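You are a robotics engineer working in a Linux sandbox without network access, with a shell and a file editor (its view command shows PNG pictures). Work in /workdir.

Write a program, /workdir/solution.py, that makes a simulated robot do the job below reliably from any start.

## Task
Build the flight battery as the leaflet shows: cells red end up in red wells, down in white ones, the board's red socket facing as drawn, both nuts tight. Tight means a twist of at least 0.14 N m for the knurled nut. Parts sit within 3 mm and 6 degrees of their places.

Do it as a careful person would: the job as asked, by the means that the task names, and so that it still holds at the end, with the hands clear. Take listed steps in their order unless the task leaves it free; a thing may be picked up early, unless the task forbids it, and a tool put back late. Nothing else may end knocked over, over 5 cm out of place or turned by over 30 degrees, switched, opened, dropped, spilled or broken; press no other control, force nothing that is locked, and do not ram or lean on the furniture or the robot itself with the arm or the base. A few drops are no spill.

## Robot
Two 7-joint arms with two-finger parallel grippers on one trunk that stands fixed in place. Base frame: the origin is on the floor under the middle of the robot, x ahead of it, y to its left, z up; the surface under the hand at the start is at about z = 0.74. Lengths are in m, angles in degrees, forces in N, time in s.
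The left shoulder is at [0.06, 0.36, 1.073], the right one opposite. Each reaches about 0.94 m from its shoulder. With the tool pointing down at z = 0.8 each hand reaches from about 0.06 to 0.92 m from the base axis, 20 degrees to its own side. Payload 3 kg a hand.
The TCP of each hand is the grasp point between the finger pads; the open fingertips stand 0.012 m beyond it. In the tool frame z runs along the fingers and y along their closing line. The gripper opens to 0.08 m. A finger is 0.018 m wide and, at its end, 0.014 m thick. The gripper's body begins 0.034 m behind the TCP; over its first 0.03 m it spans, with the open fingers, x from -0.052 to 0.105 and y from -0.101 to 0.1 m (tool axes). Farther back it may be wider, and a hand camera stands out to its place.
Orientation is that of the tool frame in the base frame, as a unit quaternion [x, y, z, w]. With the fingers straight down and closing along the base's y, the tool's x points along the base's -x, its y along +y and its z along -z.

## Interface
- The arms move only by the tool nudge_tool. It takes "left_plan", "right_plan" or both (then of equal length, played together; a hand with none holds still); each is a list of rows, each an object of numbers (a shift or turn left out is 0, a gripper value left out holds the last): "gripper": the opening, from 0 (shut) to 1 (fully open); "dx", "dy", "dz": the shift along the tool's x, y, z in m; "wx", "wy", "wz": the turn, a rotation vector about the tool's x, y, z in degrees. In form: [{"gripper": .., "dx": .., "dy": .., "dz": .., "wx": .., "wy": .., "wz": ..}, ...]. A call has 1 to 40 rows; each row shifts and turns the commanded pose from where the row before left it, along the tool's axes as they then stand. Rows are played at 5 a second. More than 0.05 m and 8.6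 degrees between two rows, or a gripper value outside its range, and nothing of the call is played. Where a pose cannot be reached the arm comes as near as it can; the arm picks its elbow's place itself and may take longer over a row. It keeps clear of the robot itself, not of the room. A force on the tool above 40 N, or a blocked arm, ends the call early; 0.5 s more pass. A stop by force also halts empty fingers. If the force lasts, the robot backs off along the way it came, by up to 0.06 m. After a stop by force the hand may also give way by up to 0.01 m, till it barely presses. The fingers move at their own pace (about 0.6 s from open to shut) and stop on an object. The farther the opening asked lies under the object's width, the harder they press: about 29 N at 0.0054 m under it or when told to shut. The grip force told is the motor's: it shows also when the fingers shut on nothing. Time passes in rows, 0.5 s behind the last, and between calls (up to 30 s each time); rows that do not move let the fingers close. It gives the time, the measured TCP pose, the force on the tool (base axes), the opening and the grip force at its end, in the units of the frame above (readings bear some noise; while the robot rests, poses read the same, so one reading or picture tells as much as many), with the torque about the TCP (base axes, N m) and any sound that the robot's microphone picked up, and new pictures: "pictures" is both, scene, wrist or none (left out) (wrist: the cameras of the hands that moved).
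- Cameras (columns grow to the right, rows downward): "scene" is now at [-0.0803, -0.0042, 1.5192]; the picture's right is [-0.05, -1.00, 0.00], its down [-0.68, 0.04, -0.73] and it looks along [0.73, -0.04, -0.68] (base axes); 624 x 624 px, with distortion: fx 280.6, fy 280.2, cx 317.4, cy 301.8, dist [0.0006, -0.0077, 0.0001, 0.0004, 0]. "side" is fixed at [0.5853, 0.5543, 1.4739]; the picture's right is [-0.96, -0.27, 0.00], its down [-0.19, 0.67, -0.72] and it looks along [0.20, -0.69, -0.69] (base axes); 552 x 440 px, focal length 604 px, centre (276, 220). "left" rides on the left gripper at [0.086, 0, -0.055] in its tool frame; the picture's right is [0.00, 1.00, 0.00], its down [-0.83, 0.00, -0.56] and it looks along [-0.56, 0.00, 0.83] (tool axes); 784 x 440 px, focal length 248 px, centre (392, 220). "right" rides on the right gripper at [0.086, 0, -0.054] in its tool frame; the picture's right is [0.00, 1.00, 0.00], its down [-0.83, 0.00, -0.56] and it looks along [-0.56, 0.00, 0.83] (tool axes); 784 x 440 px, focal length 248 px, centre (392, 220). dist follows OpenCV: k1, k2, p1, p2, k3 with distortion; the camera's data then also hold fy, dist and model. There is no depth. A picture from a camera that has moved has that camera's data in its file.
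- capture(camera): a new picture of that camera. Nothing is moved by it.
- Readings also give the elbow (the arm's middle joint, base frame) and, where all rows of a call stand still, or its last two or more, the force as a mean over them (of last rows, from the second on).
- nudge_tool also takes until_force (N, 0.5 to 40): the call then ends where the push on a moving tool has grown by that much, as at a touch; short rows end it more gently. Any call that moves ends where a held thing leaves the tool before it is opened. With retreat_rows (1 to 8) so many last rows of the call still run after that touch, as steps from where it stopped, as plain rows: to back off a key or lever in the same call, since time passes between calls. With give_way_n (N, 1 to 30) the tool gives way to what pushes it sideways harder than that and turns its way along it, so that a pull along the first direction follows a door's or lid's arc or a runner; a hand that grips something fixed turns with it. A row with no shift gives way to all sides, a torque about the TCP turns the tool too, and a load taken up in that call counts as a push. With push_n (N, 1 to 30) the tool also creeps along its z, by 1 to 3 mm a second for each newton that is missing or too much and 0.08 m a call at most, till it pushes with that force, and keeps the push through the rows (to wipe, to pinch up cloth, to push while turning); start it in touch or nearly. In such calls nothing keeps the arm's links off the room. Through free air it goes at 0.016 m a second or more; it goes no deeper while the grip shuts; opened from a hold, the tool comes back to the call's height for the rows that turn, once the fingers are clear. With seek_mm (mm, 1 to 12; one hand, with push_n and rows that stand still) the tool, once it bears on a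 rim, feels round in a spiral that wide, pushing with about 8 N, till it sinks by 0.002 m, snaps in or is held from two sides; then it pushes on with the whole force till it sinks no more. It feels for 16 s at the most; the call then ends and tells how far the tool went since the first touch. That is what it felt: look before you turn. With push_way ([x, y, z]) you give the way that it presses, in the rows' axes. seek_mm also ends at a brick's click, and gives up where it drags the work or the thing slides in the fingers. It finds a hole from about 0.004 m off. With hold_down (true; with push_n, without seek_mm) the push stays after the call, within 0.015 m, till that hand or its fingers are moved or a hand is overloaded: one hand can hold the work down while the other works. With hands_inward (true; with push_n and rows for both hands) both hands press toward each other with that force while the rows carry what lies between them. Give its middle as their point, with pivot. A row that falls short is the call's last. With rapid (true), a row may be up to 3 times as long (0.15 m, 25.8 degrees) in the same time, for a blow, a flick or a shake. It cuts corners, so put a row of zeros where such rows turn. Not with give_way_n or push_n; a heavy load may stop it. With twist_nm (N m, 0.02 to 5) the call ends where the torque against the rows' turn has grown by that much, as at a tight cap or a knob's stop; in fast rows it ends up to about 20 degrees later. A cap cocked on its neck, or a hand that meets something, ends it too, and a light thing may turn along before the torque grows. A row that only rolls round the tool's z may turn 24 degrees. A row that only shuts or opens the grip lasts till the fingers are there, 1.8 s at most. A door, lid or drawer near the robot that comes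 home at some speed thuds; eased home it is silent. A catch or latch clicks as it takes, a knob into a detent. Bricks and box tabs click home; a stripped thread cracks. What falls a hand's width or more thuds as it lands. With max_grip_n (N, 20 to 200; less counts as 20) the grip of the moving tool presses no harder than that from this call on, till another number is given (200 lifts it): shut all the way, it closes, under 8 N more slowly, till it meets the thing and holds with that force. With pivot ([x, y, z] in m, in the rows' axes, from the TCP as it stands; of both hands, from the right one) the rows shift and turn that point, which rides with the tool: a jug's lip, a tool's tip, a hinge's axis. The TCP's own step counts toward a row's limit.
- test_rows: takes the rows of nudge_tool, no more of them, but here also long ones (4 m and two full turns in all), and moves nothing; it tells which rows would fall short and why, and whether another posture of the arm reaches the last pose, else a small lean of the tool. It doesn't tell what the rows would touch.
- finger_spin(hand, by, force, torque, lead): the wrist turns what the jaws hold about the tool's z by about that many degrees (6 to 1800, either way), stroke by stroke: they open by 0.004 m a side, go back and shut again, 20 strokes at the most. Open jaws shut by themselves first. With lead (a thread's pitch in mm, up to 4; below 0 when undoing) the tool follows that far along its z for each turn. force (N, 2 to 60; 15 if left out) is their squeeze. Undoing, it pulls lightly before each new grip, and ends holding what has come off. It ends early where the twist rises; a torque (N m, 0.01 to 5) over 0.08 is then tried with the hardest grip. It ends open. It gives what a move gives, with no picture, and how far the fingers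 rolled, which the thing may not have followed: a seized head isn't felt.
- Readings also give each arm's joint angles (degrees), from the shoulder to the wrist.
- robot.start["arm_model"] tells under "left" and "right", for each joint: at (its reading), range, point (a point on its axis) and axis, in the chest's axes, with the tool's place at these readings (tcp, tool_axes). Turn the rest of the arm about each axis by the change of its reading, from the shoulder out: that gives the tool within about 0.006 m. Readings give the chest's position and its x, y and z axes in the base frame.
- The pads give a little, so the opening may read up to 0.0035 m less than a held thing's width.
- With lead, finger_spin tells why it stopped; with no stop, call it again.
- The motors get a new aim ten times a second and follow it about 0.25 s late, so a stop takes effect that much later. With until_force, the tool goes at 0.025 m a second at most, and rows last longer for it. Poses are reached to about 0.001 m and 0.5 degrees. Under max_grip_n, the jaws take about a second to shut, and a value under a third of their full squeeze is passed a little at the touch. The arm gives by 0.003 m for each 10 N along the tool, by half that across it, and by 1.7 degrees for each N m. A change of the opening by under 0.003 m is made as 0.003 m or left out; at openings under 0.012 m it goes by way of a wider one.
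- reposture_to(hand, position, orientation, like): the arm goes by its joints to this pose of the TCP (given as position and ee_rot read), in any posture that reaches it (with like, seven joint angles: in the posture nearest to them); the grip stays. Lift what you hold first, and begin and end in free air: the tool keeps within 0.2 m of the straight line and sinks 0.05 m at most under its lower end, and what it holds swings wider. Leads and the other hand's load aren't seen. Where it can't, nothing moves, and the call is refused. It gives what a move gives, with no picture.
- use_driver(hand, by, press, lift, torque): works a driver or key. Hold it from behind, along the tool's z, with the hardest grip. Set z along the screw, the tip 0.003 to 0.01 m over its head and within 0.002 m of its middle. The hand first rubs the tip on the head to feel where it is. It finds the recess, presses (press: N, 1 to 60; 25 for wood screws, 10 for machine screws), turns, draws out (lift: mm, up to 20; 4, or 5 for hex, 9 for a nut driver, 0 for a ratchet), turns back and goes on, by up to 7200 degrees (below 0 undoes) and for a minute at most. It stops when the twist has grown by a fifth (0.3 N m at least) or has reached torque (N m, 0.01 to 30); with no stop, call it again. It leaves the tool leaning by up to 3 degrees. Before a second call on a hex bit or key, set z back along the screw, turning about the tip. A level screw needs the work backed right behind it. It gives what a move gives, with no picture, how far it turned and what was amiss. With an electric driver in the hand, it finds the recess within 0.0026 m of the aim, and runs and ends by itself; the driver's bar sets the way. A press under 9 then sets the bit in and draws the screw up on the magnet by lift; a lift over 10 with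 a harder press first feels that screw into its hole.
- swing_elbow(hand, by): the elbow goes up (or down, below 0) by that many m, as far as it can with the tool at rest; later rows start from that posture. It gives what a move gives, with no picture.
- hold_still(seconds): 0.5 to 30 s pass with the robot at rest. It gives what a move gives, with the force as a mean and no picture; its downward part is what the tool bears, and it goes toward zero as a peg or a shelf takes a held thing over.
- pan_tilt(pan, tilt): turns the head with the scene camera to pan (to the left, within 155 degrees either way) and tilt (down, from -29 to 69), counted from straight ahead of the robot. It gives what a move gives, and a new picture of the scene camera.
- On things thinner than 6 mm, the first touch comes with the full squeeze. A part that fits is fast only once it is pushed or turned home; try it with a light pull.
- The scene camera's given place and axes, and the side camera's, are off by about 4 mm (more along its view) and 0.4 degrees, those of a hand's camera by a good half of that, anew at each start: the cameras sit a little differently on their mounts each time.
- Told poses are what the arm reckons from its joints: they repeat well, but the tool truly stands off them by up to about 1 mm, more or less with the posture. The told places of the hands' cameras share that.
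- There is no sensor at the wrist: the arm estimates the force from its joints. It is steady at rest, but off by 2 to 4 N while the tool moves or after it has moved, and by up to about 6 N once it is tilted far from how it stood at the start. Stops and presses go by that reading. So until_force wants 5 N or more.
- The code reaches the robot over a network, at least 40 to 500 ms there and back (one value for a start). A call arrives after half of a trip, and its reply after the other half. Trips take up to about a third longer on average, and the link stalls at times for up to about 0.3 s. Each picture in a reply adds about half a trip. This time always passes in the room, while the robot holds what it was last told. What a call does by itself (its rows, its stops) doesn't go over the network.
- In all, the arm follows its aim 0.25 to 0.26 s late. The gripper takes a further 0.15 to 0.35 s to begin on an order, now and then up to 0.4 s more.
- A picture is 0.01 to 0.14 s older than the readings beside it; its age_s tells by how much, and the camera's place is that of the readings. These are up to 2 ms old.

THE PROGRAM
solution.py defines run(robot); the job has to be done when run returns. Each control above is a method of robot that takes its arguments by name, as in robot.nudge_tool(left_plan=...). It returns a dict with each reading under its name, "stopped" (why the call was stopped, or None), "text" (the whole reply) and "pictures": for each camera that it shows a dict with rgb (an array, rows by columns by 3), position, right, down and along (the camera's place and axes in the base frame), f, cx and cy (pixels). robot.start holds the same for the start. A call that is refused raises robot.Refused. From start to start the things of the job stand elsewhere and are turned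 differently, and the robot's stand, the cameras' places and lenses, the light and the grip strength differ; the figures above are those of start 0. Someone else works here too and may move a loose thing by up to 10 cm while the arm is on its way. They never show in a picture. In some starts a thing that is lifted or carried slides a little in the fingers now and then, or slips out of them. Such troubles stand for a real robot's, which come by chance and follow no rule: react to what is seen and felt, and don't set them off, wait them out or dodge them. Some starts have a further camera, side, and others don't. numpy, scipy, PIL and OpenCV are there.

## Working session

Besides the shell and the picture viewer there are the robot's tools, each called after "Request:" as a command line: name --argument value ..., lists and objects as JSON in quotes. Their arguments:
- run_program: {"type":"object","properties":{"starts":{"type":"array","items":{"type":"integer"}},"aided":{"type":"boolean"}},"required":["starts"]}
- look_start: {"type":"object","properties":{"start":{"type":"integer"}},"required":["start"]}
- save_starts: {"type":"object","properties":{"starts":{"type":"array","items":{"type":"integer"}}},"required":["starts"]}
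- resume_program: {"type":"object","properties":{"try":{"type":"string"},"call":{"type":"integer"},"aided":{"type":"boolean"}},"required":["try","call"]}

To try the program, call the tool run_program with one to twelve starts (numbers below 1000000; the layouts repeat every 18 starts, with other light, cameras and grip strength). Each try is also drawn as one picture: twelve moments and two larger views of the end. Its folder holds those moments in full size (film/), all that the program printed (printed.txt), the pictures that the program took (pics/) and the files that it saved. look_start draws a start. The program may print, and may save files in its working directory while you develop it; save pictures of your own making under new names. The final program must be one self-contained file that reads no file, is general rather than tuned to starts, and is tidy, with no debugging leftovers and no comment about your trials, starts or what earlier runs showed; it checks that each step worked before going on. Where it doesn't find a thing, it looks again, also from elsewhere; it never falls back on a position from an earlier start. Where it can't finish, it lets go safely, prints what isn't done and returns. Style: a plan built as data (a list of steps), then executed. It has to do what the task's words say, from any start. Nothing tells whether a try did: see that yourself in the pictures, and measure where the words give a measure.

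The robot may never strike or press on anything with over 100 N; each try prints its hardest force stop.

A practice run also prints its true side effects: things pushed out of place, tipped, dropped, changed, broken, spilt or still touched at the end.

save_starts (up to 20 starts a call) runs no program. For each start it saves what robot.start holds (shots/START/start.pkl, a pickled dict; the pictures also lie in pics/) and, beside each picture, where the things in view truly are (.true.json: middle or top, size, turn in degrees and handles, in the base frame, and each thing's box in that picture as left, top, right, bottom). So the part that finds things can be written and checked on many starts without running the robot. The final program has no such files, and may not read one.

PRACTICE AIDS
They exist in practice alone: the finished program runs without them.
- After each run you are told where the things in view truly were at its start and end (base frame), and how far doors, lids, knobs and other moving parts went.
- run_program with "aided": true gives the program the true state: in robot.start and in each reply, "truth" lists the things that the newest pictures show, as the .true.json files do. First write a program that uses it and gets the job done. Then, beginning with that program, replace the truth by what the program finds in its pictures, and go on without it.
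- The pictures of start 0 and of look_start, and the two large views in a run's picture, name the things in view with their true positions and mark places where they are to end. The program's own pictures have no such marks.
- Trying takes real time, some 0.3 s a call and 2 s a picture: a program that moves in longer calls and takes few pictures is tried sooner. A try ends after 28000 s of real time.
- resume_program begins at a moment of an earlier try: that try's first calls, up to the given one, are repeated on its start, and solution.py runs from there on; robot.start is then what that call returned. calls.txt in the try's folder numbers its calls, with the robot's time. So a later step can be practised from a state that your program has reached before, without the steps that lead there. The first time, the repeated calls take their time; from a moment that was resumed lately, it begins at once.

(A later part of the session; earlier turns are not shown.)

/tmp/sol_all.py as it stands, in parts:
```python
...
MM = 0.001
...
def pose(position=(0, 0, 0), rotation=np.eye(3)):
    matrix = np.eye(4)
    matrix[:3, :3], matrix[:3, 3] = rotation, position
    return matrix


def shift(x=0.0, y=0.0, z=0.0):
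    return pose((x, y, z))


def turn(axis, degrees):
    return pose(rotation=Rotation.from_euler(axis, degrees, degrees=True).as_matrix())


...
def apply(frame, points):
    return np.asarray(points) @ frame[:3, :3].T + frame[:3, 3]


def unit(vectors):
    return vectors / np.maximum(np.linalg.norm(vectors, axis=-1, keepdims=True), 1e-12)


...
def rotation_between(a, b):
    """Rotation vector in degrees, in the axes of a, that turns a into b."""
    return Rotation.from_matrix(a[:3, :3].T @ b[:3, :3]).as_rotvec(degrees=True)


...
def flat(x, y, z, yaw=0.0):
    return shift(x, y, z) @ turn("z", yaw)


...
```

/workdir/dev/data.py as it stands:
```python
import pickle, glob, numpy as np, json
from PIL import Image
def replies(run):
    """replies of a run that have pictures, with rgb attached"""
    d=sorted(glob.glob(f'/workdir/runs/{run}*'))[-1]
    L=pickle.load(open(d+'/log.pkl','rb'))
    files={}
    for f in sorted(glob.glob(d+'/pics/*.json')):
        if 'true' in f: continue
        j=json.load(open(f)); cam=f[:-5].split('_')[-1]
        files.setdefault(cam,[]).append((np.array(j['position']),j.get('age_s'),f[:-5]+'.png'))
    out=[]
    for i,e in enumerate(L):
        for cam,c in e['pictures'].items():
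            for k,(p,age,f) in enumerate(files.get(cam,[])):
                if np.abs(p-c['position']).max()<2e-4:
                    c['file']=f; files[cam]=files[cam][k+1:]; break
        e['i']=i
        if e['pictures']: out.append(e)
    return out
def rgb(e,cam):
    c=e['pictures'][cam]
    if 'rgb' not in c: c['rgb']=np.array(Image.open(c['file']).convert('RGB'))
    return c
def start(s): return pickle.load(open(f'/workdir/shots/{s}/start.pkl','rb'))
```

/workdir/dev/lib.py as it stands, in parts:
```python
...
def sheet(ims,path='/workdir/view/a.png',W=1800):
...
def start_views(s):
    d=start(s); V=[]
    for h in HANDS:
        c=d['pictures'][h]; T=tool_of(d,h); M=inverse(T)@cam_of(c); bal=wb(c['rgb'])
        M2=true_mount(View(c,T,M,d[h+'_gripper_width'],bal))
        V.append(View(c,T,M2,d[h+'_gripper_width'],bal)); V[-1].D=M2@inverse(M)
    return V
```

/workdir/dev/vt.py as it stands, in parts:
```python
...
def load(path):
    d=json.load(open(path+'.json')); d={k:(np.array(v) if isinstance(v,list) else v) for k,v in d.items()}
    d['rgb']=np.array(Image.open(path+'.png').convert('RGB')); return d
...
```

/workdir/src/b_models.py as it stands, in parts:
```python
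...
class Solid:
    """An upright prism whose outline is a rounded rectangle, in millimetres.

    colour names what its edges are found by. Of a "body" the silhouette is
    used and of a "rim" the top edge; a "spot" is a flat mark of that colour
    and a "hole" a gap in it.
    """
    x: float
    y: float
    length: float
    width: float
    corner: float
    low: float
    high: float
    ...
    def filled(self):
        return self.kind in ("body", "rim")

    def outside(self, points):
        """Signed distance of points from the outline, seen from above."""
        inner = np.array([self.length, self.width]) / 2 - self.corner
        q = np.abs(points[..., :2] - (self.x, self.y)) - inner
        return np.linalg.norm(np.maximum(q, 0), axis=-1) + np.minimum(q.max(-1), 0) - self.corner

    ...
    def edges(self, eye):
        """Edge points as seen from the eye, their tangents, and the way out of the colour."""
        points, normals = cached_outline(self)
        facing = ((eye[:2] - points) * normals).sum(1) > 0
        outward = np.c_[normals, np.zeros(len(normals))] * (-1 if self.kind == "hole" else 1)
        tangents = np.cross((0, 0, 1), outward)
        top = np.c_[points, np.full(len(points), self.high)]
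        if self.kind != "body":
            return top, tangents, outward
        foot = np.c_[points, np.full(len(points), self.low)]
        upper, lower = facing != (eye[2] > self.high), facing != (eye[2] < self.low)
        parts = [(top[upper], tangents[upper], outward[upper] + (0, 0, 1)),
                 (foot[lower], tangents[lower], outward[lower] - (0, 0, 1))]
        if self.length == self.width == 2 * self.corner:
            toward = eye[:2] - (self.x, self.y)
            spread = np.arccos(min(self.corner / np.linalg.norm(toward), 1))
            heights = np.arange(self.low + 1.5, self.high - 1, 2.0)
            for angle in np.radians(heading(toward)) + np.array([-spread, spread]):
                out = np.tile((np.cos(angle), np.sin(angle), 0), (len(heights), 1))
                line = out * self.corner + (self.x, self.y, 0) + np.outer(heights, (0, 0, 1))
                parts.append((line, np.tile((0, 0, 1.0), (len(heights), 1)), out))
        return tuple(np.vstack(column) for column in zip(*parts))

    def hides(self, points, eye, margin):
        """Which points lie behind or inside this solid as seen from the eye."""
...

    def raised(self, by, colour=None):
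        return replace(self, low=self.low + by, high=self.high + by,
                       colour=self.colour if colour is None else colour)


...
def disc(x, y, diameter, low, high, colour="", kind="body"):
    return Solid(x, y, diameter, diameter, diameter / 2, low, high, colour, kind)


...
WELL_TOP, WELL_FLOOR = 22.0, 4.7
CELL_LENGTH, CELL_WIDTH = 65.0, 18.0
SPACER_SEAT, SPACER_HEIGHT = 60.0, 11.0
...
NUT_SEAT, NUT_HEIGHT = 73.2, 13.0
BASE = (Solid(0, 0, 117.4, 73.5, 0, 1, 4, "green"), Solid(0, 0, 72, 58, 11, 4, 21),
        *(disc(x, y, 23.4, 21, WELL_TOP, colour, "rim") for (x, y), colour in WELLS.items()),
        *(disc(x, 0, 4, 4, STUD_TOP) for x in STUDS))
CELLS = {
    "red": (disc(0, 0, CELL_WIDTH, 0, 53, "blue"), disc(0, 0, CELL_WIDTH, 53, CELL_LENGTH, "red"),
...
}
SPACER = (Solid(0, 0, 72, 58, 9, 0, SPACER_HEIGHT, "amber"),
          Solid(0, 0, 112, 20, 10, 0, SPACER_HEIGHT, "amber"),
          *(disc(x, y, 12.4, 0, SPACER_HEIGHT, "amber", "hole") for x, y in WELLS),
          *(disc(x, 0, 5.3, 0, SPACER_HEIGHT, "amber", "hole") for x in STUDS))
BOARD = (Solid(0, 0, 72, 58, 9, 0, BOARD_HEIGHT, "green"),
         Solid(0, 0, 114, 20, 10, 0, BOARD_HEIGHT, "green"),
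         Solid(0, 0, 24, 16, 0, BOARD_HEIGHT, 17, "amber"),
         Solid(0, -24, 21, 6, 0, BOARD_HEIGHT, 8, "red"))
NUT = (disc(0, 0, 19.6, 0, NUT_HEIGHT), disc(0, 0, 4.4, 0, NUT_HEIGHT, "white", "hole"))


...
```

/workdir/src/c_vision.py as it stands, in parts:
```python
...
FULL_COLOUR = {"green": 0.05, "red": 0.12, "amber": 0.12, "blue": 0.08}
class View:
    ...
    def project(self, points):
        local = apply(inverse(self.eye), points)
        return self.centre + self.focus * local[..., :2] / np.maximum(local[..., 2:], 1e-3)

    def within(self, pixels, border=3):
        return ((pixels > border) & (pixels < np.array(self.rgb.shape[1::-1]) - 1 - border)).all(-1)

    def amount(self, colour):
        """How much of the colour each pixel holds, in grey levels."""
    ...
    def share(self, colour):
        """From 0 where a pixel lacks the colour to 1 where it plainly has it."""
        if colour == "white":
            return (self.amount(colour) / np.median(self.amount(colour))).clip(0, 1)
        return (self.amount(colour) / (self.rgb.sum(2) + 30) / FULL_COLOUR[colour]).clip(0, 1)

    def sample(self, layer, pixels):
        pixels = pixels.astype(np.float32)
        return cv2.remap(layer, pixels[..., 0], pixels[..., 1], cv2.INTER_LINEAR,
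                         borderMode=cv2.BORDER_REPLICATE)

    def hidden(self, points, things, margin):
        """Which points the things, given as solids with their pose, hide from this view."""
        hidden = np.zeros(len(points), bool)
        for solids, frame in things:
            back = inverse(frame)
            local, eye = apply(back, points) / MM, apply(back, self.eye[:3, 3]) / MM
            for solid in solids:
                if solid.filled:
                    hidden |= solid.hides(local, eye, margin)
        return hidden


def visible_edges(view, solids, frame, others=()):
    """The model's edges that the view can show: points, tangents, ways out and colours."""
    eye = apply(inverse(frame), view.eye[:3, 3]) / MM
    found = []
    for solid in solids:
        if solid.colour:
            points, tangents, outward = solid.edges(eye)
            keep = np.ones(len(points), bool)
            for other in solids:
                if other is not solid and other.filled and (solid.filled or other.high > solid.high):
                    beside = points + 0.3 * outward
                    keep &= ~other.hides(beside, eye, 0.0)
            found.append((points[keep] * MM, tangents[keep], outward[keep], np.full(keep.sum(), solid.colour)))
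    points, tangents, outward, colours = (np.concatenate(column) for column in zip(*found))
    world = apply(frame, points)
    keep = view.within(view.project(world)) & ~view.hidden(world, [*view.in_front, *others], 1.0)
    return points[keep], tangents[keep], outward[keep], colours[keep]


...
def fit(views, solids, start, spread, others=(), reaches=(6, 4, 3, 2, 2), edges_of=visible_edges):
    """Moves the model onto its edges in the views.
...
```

View /workdir/view/a.png

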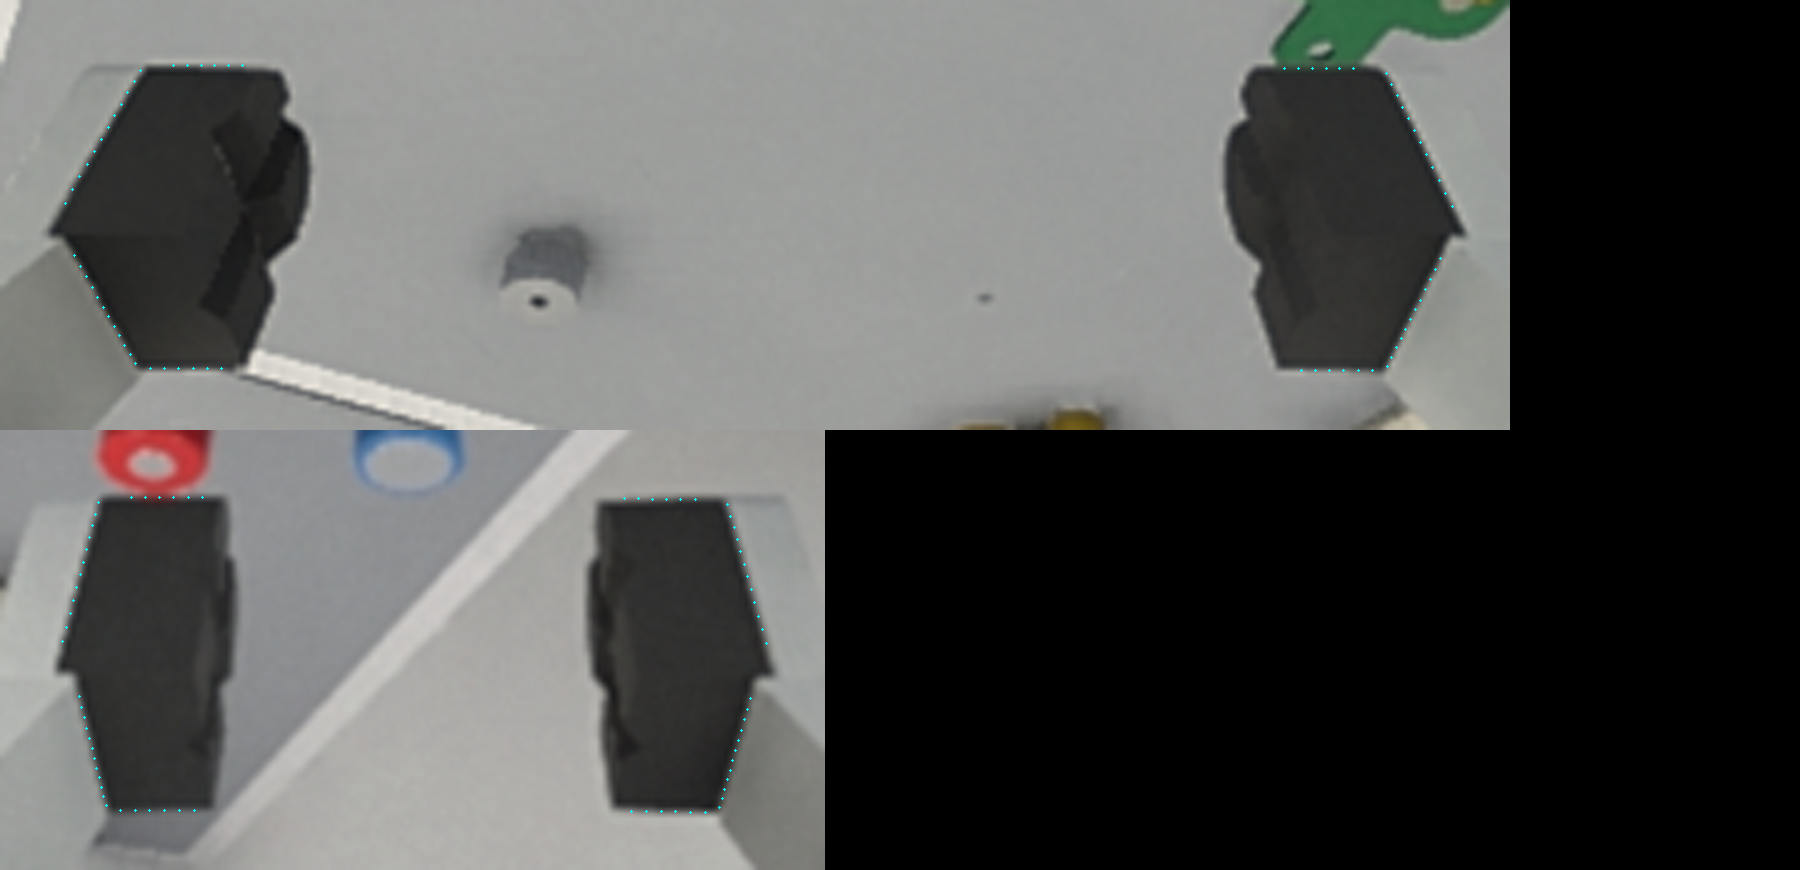

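```bash
cd /workdir/dev; head -c 600 ../shots/1/pics/000_right.true.json; echo; cat >> lib.py <<'E'
def start_truth(s):
    out={}
    for f in glob.glob(f'/workdir/shots/{s}/pics/*.true.json'):
        j=json.load(open(f))
        for v in j.values():
            if isinstance(v,list):
                for t in v:
                    if isinstance(t,dict) and 'centre' in t: out[(t['name'],tuple(t['centre']))]=t
    return list(out.values())
E
cat > t4.py <<'E'
from lib import *
ims=[];A=[]
for s in range(18):
    V=start_views(s)
    for v in V: A.append(np.r_[v.D[:3,3]*1000,rotation_between(np.eye(4),v.D)])
    for t in start_truth(s):
        if t['name']=='knurled nut':
            for v in V:
                u=v.project(np.array(t['centre'])).round().astype(int)
                if v.within(u,20): ims.append(cv2.resize(v.rgb[u[1]-18:u[1]+18,u[0]-18:u[0]+18].clip(0,255).astype(np.uint8),None,fx=5,fy=5,interpolation=cv2.INTER_CUBIC))
A=np.array(A);print(A.mean(0),A.std(0),np.abs(A).max(0))
sheet(ims)
E
python t4.py
```

```text
{"time_s": 0.0, "things": [{"name": "pack base", "centre": [0.584, -0.148, 0.78], "size": [0.118, 0.074, 0.08], "yaw": -87.0, "tilt": 0, "foot_top_z": [0.74, 0.82], "box": [419, 101, 524, 161]}, {"name": "flight cell", "centre": [0.592, 0.131, 0.772], "size": [0.018, 0.018, 0.065], "yaw": -107.0, "tilt": 0, "foot_top_z": [0.74, 0.805], "box": [651, 133, 715, 162]}, {"name": "flight cell", "centre": [0.727, 0.078, 0.776], "size": [0.018, 0.018, 0.065], "yaw": -35.0, "tilt": 180, "foot_top_z": [0.744, 0.809], "box": [579, 218, 615, 249]}, {"name": "flight cell", "centre": [0.765, 0.123, 0.776], 
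[-0.3  -0.34  1.17 -0.01  0.    0.01] [2.02 1.58 2.71 0.11 0.   0.06] [5.   3.48 6.23 0.21 0.   0.12]
```

View /workdir/view/a.png

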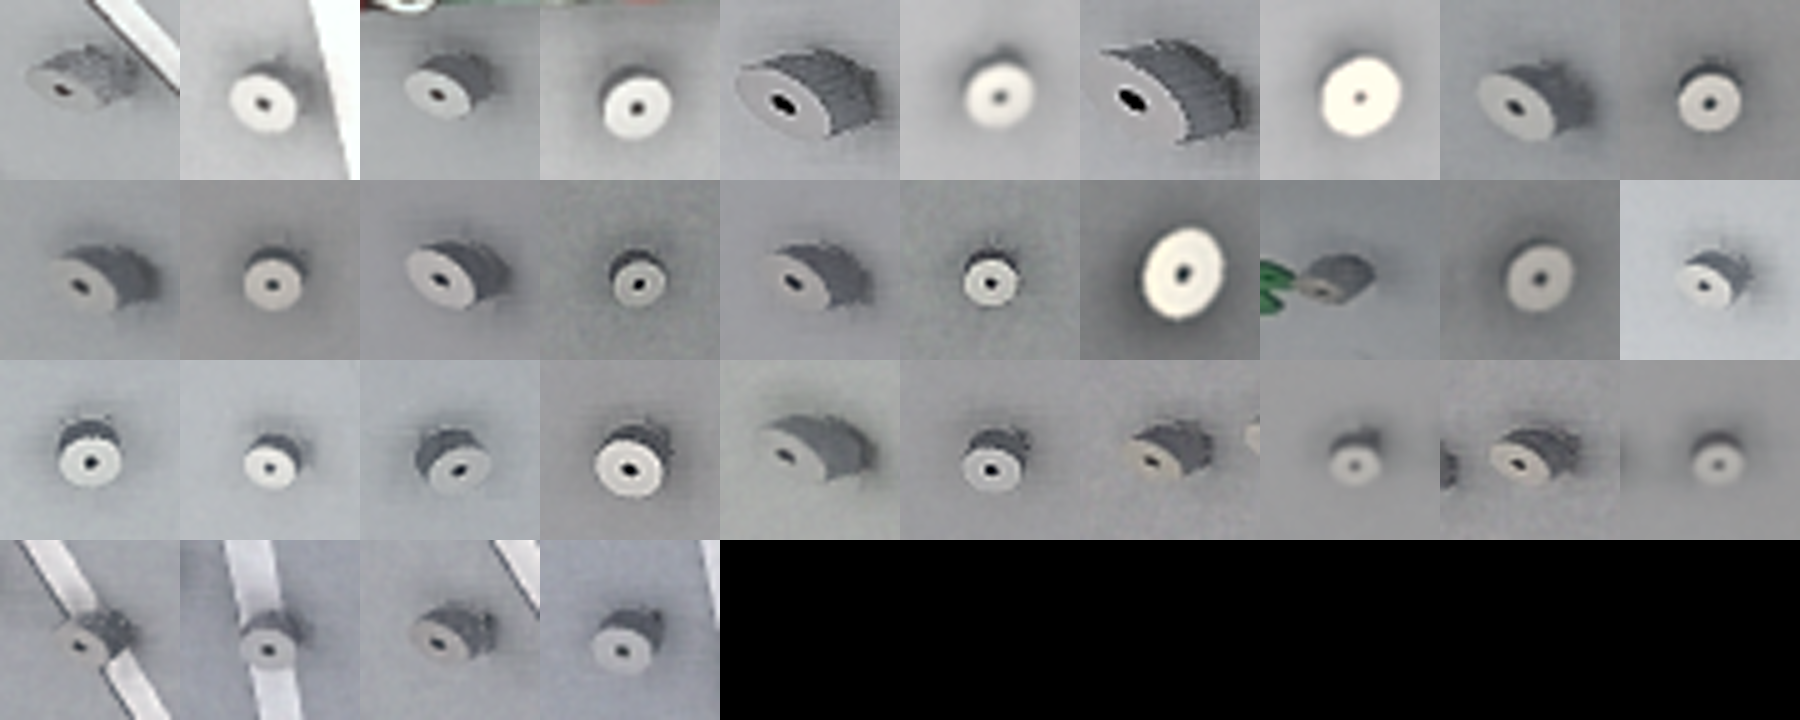

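```bash
cd /workdir; python - <<'E'
s=open('src/b_models.py').read()
a=s.index('CELLS = {'); b=s.index('SPACER = (')
s=s[:a]+'''CELL = (disc(0, 0, CELL_WIDTH, -CELL_END, 20.5, "blue"), disc(0, 0, CELL_WIDTH, 20.5, CELL_END, "red"),
        disc(0, 0, 7, CELL_END, CELL_END, "red", "hole"), disc(0, 0, 14, -CELL_END, -CELL_END, "blue", "hole"))
'''+s[b:]
s=s.replace('CELL_LENGTH, CELL_WIDTH = 65.0, 18.0','CELL_END, CELL_WIDTH = 32.5, 18.0')
s=s.replace('''NUT = (disc(0, 0, 19.6, 0, NUT_HEIGHT), disc(0, 0, 4.4, 0, NUT_HEIGHT, "white", "hole"))
''','''NUT = (disc(0, 0, 19.6, 0, NUT_HEIGHT, "white", "lit"), disc(0, 0, 4.4, 0, NUT_HEIGHT, "white", "hole"))


@dataclass(frozen=True, eq=False)
class Rest:
    """One way in which a part can rest on the table."""
    name: str
    solids: tuple       # the part's model
    lie: np.ndarray     # the model's frame over the table
    top: tuple          # what it looks like from above
    period: int         # the turn after which it looks the same; 0 if it is round


def rest(name, solids, period):
    return Rest(name, solids, np.eye(4), solids, period)


RESTS = {
    "base": [rest("base", BASE, 360)],
    "spacer": [rest("spacer", SPACER, 180)],
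    "board": [rest("board", BOARD, 360)],
    "nut": [rest("nut", NUT, 0)],
    "cell": [
        Rest("cell", CELL, shift(z=0.0345),
             (disc(0, 0, 18, 0, 67, "red"), disc(0, 0, 7, 0, 67, "red", "hole")), 0),
        Rest("cell", CELL, shift(z=0.0345) @ turn("x", 180),
             (disc(0, 0, 18, 0, 67, "blue"), disc(0, 0, 13, 0, 67, "blue", "hole")), 0),
        Rest("cell", CELL, shift(z=0.009) @ turn("y", 90),
             (Solid(-6, 0, 53, 18, 0, 0, 10, "blue"), Solid(26.5, 0, 12, 18, 0, 0, 10, "red")), 360)],
}
''')
s=s.replace('''    colour names what its edges are found by. Of a "body" the silhouette is
    used and of a "rim" the top edge; a "spot" is a flat mark of that colour
    and a "hole" a gap in it.''','''    colour names what its edges are found by. Of a "body" the silhouette is
    used, of a "rim" the top edge, and of a "lit" top the edge against its
    shaded flank; a "hole" is a gap in that colour.''')
s=s.replace('return self.kind in ("body", "rim")','return self.kind != "hole"')
s=s.replace('''        if self.kind != "body":
''','''        if self.kind == "lit":
            return top[facing], tangents[facing], outward[facing]
        if self.kind != "body":
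''')
open('src/b_models.py','w').write(s)
s=open('src/c_vision.py').read()
s=s.replace('''            keep = np.ones(len(points), bool)
            for other in solids:
                if other is not solid and other.filled and (solid.filled or other.high > solid.high):
                    beside = points + 0.3 * outward
                    keep &= ~other.hides(beside, eye, 0.0)
''','''            beside = points + 0.3 * outward + 0.1 * unit(eye - points)
            keep = np.ones(len(points), bool)
            for other in solids:
                if other is not solid and other.filled:
                    keep &= ~other.hides(beside, eye, 0.0)
''')
s=s.replace('''        if colour == "white":
            return (self.amount(colour) / np.median(self.amount(colour))).clip(0, 1)
''','''        if colour == "white":
            return np.log(self.amount(colour) + 30)
''')
s=s.replace('''    def hidden(self''','''    def open_pixels(self):
        """1 where the fingers, and what they hold, leave the picture free."""
        mask = np.ones(self.rgb.shape[:2], np.float32)
        for solids, frame in self.in_front:
            for solid in solids:
                corners = self.project(apply(frame, solid.corners(1.5) * MM)).round().astype(np.int32)
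                cv2.fillConvexPoly(mask, cv2.convexHull(corners), 0)
        return mask

    def from_above(self, layer, points):
        """The layer's values at a grid of points, and where the view has any."""
        pixels = self.project(points)
        return self.sample(layer, pixels), self.within(pixels) * (self.sample(self.open_pixels(), pixels) > 0.99)

    def hidden(self''')
s+='''

def table_grid(window, step, z):
    xs, ys = np.arange(window[0], window[1], step), np.arange(window[2], window[3], step)
    return np.stack(np.meshgrid(xs, ys, [z], indexing="ij"), -1)[:, :, 0]


def around(frame, radius):
    x, y = frame[:2, 3]
    return x - radius, x + radius, y - radius, y + radius


def stencil(top, colour, height, yaw, step):
    """Weights that respond to the colour inside the top faces at this height and to its lack beside them."""
    reach = max(np.hypot(abs(s.x) + s.length / 2, abs(s.y) + s.width / 2) for s in top) + 6
    ticks = np.arange(-round(reach * MM / step), round(reach * MM / step) + 1) * step / MM
    points = np.stack(np.meshgrid(ticks, ticks, indexing="ij"), -1) @ turn("z", yaw)[:2, :2]

    def nearest(solids):
        return np.min([s.outside(points) for s in solids] + [np.full(points.shape[:2], np.inf)], 0)

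    mine = [s for s in top if (s.colour, s.high) == (colour, height)]
    faces, holes = nearest([s for s in mine if s.filled]), nearest([s for s in mine if not s.filled])
    covers = nearest([s for s in top if s.filled and s.high > height])
    alike = nearest([s for s in top if s.filled and s.colour == colour])
    inside = (faces < 0) & (holes > 0) & (covers > 0)
    if any(s.kind == "rim" for s in mine):
        inside &= faces > -3
    lacks = [area / area.sum() for area in ((faces < 5) & (alike > 0), holes < 0) if area.any()]
    return (inside / inside.sum() - sum(lacks) / len(lacks)).astype(np.float32) if inside.any() else None


def scan(views, resting, table, window, least=0.25, most=12):
    """Likely poses of a part resting within the window, the likeliest first."""
    step = 3 * MM if resting.period else 1.25 * MM
    faces = {(s.colour, s.high) for s in resting.top if s.colour and s.filled}
    maps = {}
    for colour, height in faces if len(faces) == 1 else {face for face in faces if face[0] != "white"}:
        points = table_grid(window, step, table + height * MM)
        values, known = zip(*(view.from_above(view.share(colour), points) for view in views))
        maps[colour, height] = (np.sum(np.multiply(values, known), 0) / np.sum(known, 0).clip(1)).astype(np.float32)
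    yaws = range(0, resting.period or 1, 10)
    scores = []
    for yaw in yaws:
        stencils = {face: stencil(resting.top, *face, yaw, step) for face in maps}
        scores.append(np.mean([cv2.filter2D(maps[face], -1, weights)
                               for face, weights in stencils.items() if weights is not None], 0))
    best, which = np.max(scores, 0), np.argmax(scores, 0)
    peaks = np.argwhere((best == ndimage.maximum_filter(best, 9)) & (best > least))
    peaks = sorted(map(tuple, peaks), key=lambda peak: -best[peak])[:most]
    return [(best[peak], flat(*points[peak][:2], table, yaws[which[peak]])) for peak in peaks]
'''
open('src/c_vision.py','w').write(s)
s=open('src/b_models.py').read()
s=s.replace('''    def raised(self''','''    def corners(self, margin=0.0):
        return np.array([(self.x + a * (self.length / 2 + margin), self.y + b * (self.width / 2 + margin), z)
                         for a in (-1, 1) for b in (-1, 1) for z in (self.low - margin, self.high + margin)])

    def raised(self''')
open('src/b_models.py','w').write(s)
E
cd dev; cat > t5.py <<'E'
from lib import *
import time
NAME={'base':'pack base','spacer':'cell spacer','board':'contact board','nut':'knurled nut','cell':'flight cell'}
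for s in (1,2,4,5,10,16,17):
    V=start_views(s); T=start_truth(s); print('start',s)
    for name,rs in RESTS.items():
        for k,r in enumerate(rs):
            t=time.time(); out=[]
            for sc,P in scan(V,r,0.74,(0.45,1.0,-0.55,0.5),least=0.1,most=(8 if not r.period else 3)):
                tilt=(0.01,0.01,6) if k<2 else (6,0.01,0.01)
                F=fit(V,r.solids,P@r.lie,(4,4,2,*tilt))
                d=min([np.linalg.norm(F.pose[:2,3]-t['centre'][:2]) for t in T if t['name']==NAME[name]]+[9])
                out.append('%.2f/%.2f/%d%s'%(sc,F.quality,F.count,'[%.1f]'%(d*1000) if d<0.008 else ''))
            print('  ',name,k,'%.1fs'%(time.time()-t),' '.join(out))
E
python t5.py
```

```text
start 1
   base 0 0.6s 0.43/0.56/338[1.3] 0.26/0.20/122 0.17/0.12/72
   spacer 0 0.2s 0.25/0.13/69 0.23/0.20/124 0.23/0.23/143
   board 0 0.6s 0.38/0.39/135[2.2] 0.29/0.07/25 0.26/0.16/27
   nut 0 0.1s 2.23/0.00/0 1.96/0.00/0 1.93/0.00/0 1.92/0.00/0 1.92/0.00/0 1.92/0.00/0 1.90/0.00/0 1.90/0.00/0
   cell 0 0.3s 0.27/0.62/151[2.6] 0.26/0.11/26 0.25/0.53/129[1.5] 0.25/0.52/127[1.9] 0.25/0.10/24 0.19/0.44/106[4.9] 0.19/0.11/27 0.19/0.12/28
   cell 1 0.3s 0.17/0.23/28 0.17/0.10/12 0.15/0.52/125[2.2] 0.15/0.05/11 0.15/0.17/14 0.14/0.07/6 0.13/0.38/91[2.5] 0.13/0.07/17
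   cell 2 0.4s 0.29/0.37/88 0.28/0.00/0 0.28/0.18/44[3.4]
start 2
   base 0 0.6s 0.53/0.76/454[0.8] 0.26/0.27/159 0.22/0.49/291
   spacer 0 0.2s 0.25/0.19/116 0.25/0.19/125 0.25/0.11/73
   board 0 0.6s 0.55/0.60/211[0.4] 0.35/0.19/25 0.25/0.06/20
   nut 0 0.1s 1.47/0.00/0 1.46/0.00/0 1.29/0.00/0 1.29/0.00/0 1.28/0.30/18 1.25/0.11/6 1.20/0.00/0 1.17/0.00/0
   cell 0 0.2s 0.29/0.09/23 0.28/0.11/26 0.28/0.10/25 0.27/0.68/165[3.0] 0.25/0.10/23 0.25/0.11/27 0.23/0.09/17 0.22/0.53/128[2.3]
   cell 1 0.2s 0.21/0.60/144[3.0] 0.20/0.49/117[2.9] 0.16/0.13/31 0.13/0.10/23 0.12/0.28/68 0.11/0.25/60 0.11/0.04/10 0.10/0.14/34
   cell 2 0.3s 0.31/0.29/70 0.30/0.32/78 0.29/0.07/15
start 4
   base 0 0.6s 0.47/0.75/452[0.2] 0.26/0.31/182 0.23/0.43/259
   spacer 0 0.2s 0.26/0.21/134 0.26/0.21/136 0.25/0.21/134
   board 0 0.6s 0.55/0.63/217[2.1] 0.26/0.16/47 0.25/0.20/36
   nut 0 0.2s 1.51/0.34/11 1.30/0.22/7 1.23/0.35/22 1.22/0.50/16 1.19/0.19/6 1.14/0.41/13 1.10/0.52/16 1.07/0.76/25
   cell 0 0.3s 0.39/0.68/165[0.7] 0.34/0.73/176[0.4] 0.34/0.70/169[0.8] 0.32/0.71/173[0.6] 0.27/0.12/30 0.25/0.13/32 0.21/0.08/15 0.21/0.08/16
   cell 1 0.3s 0.27/0.66/158[1.0] 0.26/0.72/172[0.5] 0.19/0.06/8 0.18/0.09/12 0.16/0.25/59 0.16/0.25/60 0.15/0.08/11 0.13/0.17/41
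   cell 2 0.4s 0.31/0.37/83 0.31/0.33/78 0.30/0.42/102
start 5
   base 0 0.6s 0.39/0.62/344[1.7] 0.20/0.33/183 0.18/0.11/53
   spacer 0 0.2s 0.26/0.12/74 0.23/0.22/69 0.23/0.12/66
   board 0 0.6s 0.45/0.46/142[3.1] 0.22/0.00/0 0.20/0.19/50
   nut 0 0.1s 1.44/0.00/0 1.31/0.25/8 1.23/0.00/0 1.14/0.00/0 1.14/0.00/0 1.09/0.00/0 1.02/0.00/0 1.00/0.00/0
   cell 0 0.2s 0.40/0.73/88[4.3] 0.37/0.60/73[4.0] 0.34/0.70/86[3.2] 0.32/0.77/94[3.4] 0.29/0.38/46 0.28/0.26/32 0.27/0.43/52 0.27/0.43/53
   cell 1 0.2s 0.27/0.43/52[2.1] 0.26/0.52/98[1.7] 0.21/0.25/41 0.21/0.13/21 0.20/0.26/31 0.20/0.17/29 0.19/0.28/34 0.19/0.23/43
   cell 2 0.4s 0.60/0.63/76 0.59/0.62/75 0.55/0.62/75
start 10
   base 0 0.6s 0.41/0.77/380[5.6] 0.23/0.34/187 0.21/0.25/107
   spacer 0 0.2s 0.28/0.15/77 0.25/0.23/142 0.24/0.23/144
   board 0 0.6s 0.49/0.51/180[1.9] 0.36/0.20/50 0.27/0.17/43
   nut 0 0.1s 1.36/0.00/0 1.35/0.00/0 0.51/0.00/0 0.40/1.00/64[2.2] 0.39/0.62/20 0.38/0.45/29 0.37/0.97/62[0.9] 0.36/0.58/37
   cell 0 0.2s 0.42/0.76/185[3.5] 0.31/0.69/167[4.5] 0.30/0.63/153[6.4] 0.23/0.65/106[5.8] 0.22/0.18/33 0.21/0.18/28 0.20/0.67/108[5.5] 0.20/0.20/31
   cell 1 0.2s 0.21/0.64/154[4.2] 0.16/0.56/115[6.6] 0.14/0.15/36 0.13/0.00/0 0.13/0.27/64 0.12/0.00/0 0.12/0.17/20 0.12/0.56/118[6.1]
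   cell 2 0.3s 0.53/0.34/47 0.42/0.39/80 0.36/0.23/36
start 16
   base 0 0.6s 0.52/0.81/484[0.3] 0.25/0.48/284 0.24/0.30/186
   spacer 0 0.2s 0.24/0.22/138 0.23/0.20/128 0.23/0.21/130
   board 0 0.6s 0.57/0.55/219[1.1] 0.29/0.09/33 0.22/0.07/24
   nut 0 0.1s 2.04/0.00/0 1.33/0.34/12 1.29/0.00/0 1.29/0.00/0 1.26/0.00/0 1.25/0.00/0 1.24/0.33/6 1.18/0.00/0
   cell 0 0.2s 0.46/0.70/169[0.6] 0.44/0.63/152[1.2] 0.41/0.63/153[0.3] 0.38/0.62/151[0.9] 0.30/0.10/25 0.29/0.10/24 0.28/0.09/22 0.27/0.12/30
   cell 1 0.2s 0.24/0.61/147[0.8] 0.21/0.69/166[1.3] 0.16/0.12/30 0.16/0.13/31 0.15/0.36/87[0.9] 0.15/0.14/34 0.15/0.24/57 0.14/0.15/35
   cell 2 0.4s 0.36/0.28/68 0.32/0.07/18 0.30/0.15/36
start 17
   base 0 0.6s 0.46/0.68/282[0.9] 0.27/0.26/120 0.21/0.24/111
   spacer 0 0.2s 0.26/0.15/99 0.26/0.19/118 0.25/0.17/54
   board 0 0.6s 0.54/0.59/206[2.8] 0.29/0.25/56 0.27/0.16/35
   nut 0 0.1s 1.44/0.00/0 1.33/0.00/0 0.76/0.00/0 0.54/0.00/0 0.46/0.00/0 0.41/0.73/47 0.38/0.54/20 0.36/0.47/17
   cell 0 0.2s 0.37/0.76/184[1.5] 0.26/0.58/140[3.9] 0.22/0.22/35 0.22/0.55/133[4.3] 0.22/0.57/138[2.4] 0.22/0.21/33 0.21/0.24/38 0.21/0.14/17
   cell 1 0.2s 0.16/0.45/108[3.9] 0.16/0.63/152[3.0] 0.14/0.13/25 0.12/0.06/15 0.12/0.07/12 0.10/0.22/52 0.10/0.00/0 0.10/0.10/25
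   cell 2 0.3s 0.42/0.12/29 0.35/0.12/30 0.32/0.09/17
```

```bash
cd /workdir; python - <<'E'
s=open('src/b_models.py').read()
s=s.replace('''def rest(name, solids, period):
    return Rest(name, solids, np.eye(4), solids, period)


''','')
s=s.replace('[rest("base", BASE, 360)]','[Rest("base", BASE, np.eye(4), BASE, 360)]').replace('[rest("spacer", SPACER, 180)]','[Rest("spacer", SPACER, np.eye(4), SPACER[:2], 180)]').replace('[rest("board", BOARD, 360)]','[Rest("board", BOARD, np.eye(4), BOARD, 360)]').replace('[rest("nut", NUT, 0)]','[Rest("nut", NUT, np.eye(4), (), 0)]')
open('src/b_models.py','w').write(s)
s=open('src/c_vision.py').read()
a=s.index('def scan(')
s=s[:a]+'''def mean_from_above(views, layer_of, points):
    values, known = zip(*(view.from_above(layer_of(view), points) for view in views))
    return (np.sum(np.multiply(values, known), 0) / np.sum(known, 0).clip(1)).astype(np.float32)


def colour_scores(views, top, points, step, yaws):
    """How well the top faces' colours are met at each grid point, for each yaw."""
    faces = {(s.colour, s.high) for s in top if s.filled and s.colour in FULL_COLOUR}
    maps = {(colour, height): mean_from_above(views, lambda view: view.share(colour), points + (0, 0, height * MM))
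            for colour, height in faces}
    scores = []
    for yaw in yaws:
        stencils = {face: stencil(top, *face, yaw, step) for face in faces}
        scores.append(np.mean([cv2.filter2D(maps[face], -1, weights)
                               for face, weights in stencils.items() if weights is not None], 0))
    return np.array(scores)


def nut_scores(views, points, step):
    """How much each grid point looks like a dark hole in a plain, bright ring."""
    ticks = np.arange(-6, 7) * step / MM
    ring = (np.abs(np.hypot(*np.meshgrid(ticks, ticks)) - 5.8) < 0.8).astype(np.uint8)
    scores = []
    for view in views:
        grey = view.amount("white") / np.median(view.amount("white"))
        level, known = view.from_above(grey, points + (0, 0, NUT_HEIGHT * MM))
        darkest, brightest = cv2.erode(level, ring), cv2.dilate(level, ring)
        score = (darkest - level - (brightest - darkest) / 2) / darkest.clip(0.7)
        scores.append(3 * score.clip(0, 0.4) * cv2.erode(known.astype(np.uint8), ring))
    return np.max(scores, 0, keepdims=True)


def scan(views, resting, table, window, most):
    """Likely places of a part resting within the window, the likeliest first."""
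    step = 3 * MM if resting.period else 1.25 * MM
    points, yaws = table_grid(window, step, table), range(0, resting.period or 1, 10)
    scores = colour_scores(views, resting.top, points, step, yaws) if resting.top else nut_scores(views, points, step)
    best, which = scores.max(0), scores.argmax(0)
    peaks = np.argwhere((best == ndimage.maximum_filter(best, 9)) & (best > 0.1))
    peaks = sorted(map(tuple, peaks), key=lambda peak: -best[peak])[:most]
    return [(best[peak], flat(*points[peak], yaws[which[peak]])) for peak in peaks]
'''
s=s.replace('''        if colour == "white":
            return np.log(self.amount(colour) + 30)
''','')
open('src/c_vision.py','w').write(s)
E
cd dev; cat > t5.py <<'E'
from lib import *
import time
NAME={'base':'pack base','spacer':'cell spacer','board':'contact board','nut':'knurled nut','cell':'flight cell'}
for s in (1,2,3,4,5,10,12,16,17):
    V=start_views(s); T=start_truth(s); print('start',s)
    for name in ('spacer','nut'):
        for k,r in enumerate(RESTS[name]):
            t=time.time(); out=[]
            for sc,P in scan(V,r,0.74,(0.45,1.0,-0.55,0.5),most=(12 if not r.period else 3)):
                tilt=(0.01,0.01,6) if k<2 else (6,0.01,0.01)
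                F=fit(V,r.solids,P@r.lie,(4,4,2,*tilt))
                d=min([np.linalg.norm(F.pose[:2,3]-t['centre'][:2]) for t in T if t['name']==NAME[name]]+[9])
                out.append('%.2f/%.2f%s'%(sc,F.quality,'[%.1f]'%(d*1000) if d<0.008 else '(%.2f,%.2f)'%tuple(P[:2,3]) if F.quality>0.5 else ''))
            print('  ',name,k,'%.1fs'%(time.time()-t),' '.join(out))
E
python t5.py
```

```text
start 1
   spacer 0 0.2s 0.45/0.16 0.42/0.17 0.26/0.08
   nut 0 0.3s 1.20/0.55[3.1] 1.20/0.55[3.5] 1.20/0.61[1.8] 1.20/0.55[3.4] 1.20/0.59[1.7] 1.20/0.59[1.8] 1.20/0.61[1.8] 1.20/0.58[1.8] 1.20/0.58[2.0] 1.20/0.59[1.9] 1.20/0.59[1.9] 1.20/0.47[6.2]
start 2
   spacer 0 0.2s 0.49/0.17 0.49/0.16 0.22/0.07
   nut 0 0.2s 1.20/0.81[0.5] 1.20/0.83[0.5] 1.20/0.83[0.5] 1.20/0.83[0.5] 1.20/0.83[0.5] 1.20/0.83[0.5] 1.20/0.83[0.5] 1.20/0.83[0.5] 1.20/0.83[0.5] 1.20/0.95[1.2] 1.20/0.95[1.3] 1.20/0.95[1.3]
start 3
   spacer 0 0.2s 0.47/0.64[4.9] 0.46/0.17 0.21/0.07
   nut 0 0.2s 1.20/1.00[1.9] 1.20/1.00[1.9] 1.20/1.00[1.9] 1.20/1.00[1.9] 1.20/0.98[1.9] 1.20/1.00[1.9] 1.20/1.00[1.9] 1.20/0.98[1.4] 1.20/0.98[1.4] 1.20/0.98[1.4] 1.20/0.97[1.4] 1.20/1.00[1.5]
start 4
   spacer 0 0.2s 0.48/0.20 0.48/0.18 0.24/0.14
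   nut 0 0.2s 1.20/0.98[1.4] 1.20/0.98[1.4] 1.20/0.98[1.4] 1.20/0.98[1.3] 1.20/0.98[1.4] 1.20/0.98[1.4] 1.20/0.98[1.4] 1.20/0.98[1.4] 1.20/0.98[1.4] 1.20/0.98[1.4] 1.20/0.98[1.4] 1.20/1.00[0.8]
start 5
   spacer 0 0.2s 0.48/0.10 0.48/0.13 0.47/0.15
   nut 0 0.2s 1.20/0.79(0.56,0.17) 1.20/0.79(0.56,0.17) 1.20/0.79(0.56,0.17) 1.20/0.79(0.56,0.17) 1.20/0.89[0.7] 1.20/0.91[0.8] 1.20/0.91[0.8] 1.20/0.91[0.8] 1.20/0.92[0.8] 1.20/0.67(0.65,0.17) 1.20/0.78[1.6] 1.20/0.78[1.6]
start 10
   spacer 0 0.2s 0.47/0.64[3.8] 0.46/0.17 0.43/0.05
   nut 0 0.2s 1.20/0.98[0.8] 1.20/0.98[0.9] 1.20/0.98[0.8] 1.20/0.98[0.8] 1.20/0.95[0.8] 1.20/0.97[0.9] 1.20/0.94[0.9] 1.20/0.94[0.8] 1.20/1.00[2.2] 1.20/1.00[2.2] 1.20/1.00[2.2] 1.20/1.00[2.2]
start 12
   spacer 0 0.2s 0.47/0.21 0.44/0.19 0.24/0.11
   nut 0 0.2s 1.20/0.97[2.0] 1.20/1.00[2.0] 1.20/1.00[2.0] 1.20/1.00[2.1] 1.20/1.00[2.1] 1.20/1.00[2.1] 1.20/1.00[2.2] 1.20/1.00[2.2] 1.20/0.86[1.4] 1.20/0.90[1.5] 1.20/0.79[1.5] 1.20/0.83[1.5]
start 16
   spacer 0 0.2s 0.48/0.17 0.48/0.21 0.26/0.16
   nut 0 0.2s 1.20/0.97[1.1] 1.20/0.98[1.1] 1.20/0.98[1.1] 1.20/1.00[1.1] 1.20/0.97[1.1] 1.20/0.97[1.2] 1.20/0.97[1.1] 1.20/0.97[1.1] 1.16/0.83(0.88,-0.11) 0.77/0.41 0.74/0.61(0.92,-0.20) 0.71/0.47
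start 17
   spacer 0 0.2s 0.50/0.14[7.8] 0.49/0.20 0.48/0.24
   nut 0 0.2s 1.20/0.75(0.63,0.13) 1.20/0.75(0.63,0.13) 1.20/0.78(0.63,0.12) 1.20/0.77(0.63,0.12) 1.20/0.73(0.63,0.13) 1.20/0.77(0.63,0.13) 1.20/0.79(0.63,0.12) 1.20/0.78(0.63,0.12) 1.20/0.67(0.65,0.22) 1.20/0.59(0.65,0.22) 1.20/0.69(0.65,0.22) 1.20/0.62(0.65,0.22)
```

```bash
cd /workdir/dev; cat > t6.py <<'E'
from lib import *
ims=[]
for s in (2,12):
    V=start_views(s); T=start_truth(s); c=[t for t in T if t['name']=='cell spacer'][0]
    w=around(flat(*c['centre']),0.1); P=table_grid(w,0.003,0.74)
    m=mean_from_above(V,lambda v:v.share('amber'),P+(0,0,0.011))
    st=stencil(SPACER[:2],'amber',11.0,c['yaw'],0.003)
    sc=colour_scores(V,SPACER[:2],P,0.003,range(0,180,10)).max(0)
    for a in (m,st/np.abs(st).max()/2+0.5,sc.clip(0,1)):
        ims.append(cv2.resize(np.dstack([(a*255).astype(np.uint8)]*3),None,fx=4,fy=4,interpolation=cv2.INTER_NEAREST))
sheet(ims)
E
python t6.py
```

```text
(no output)
```

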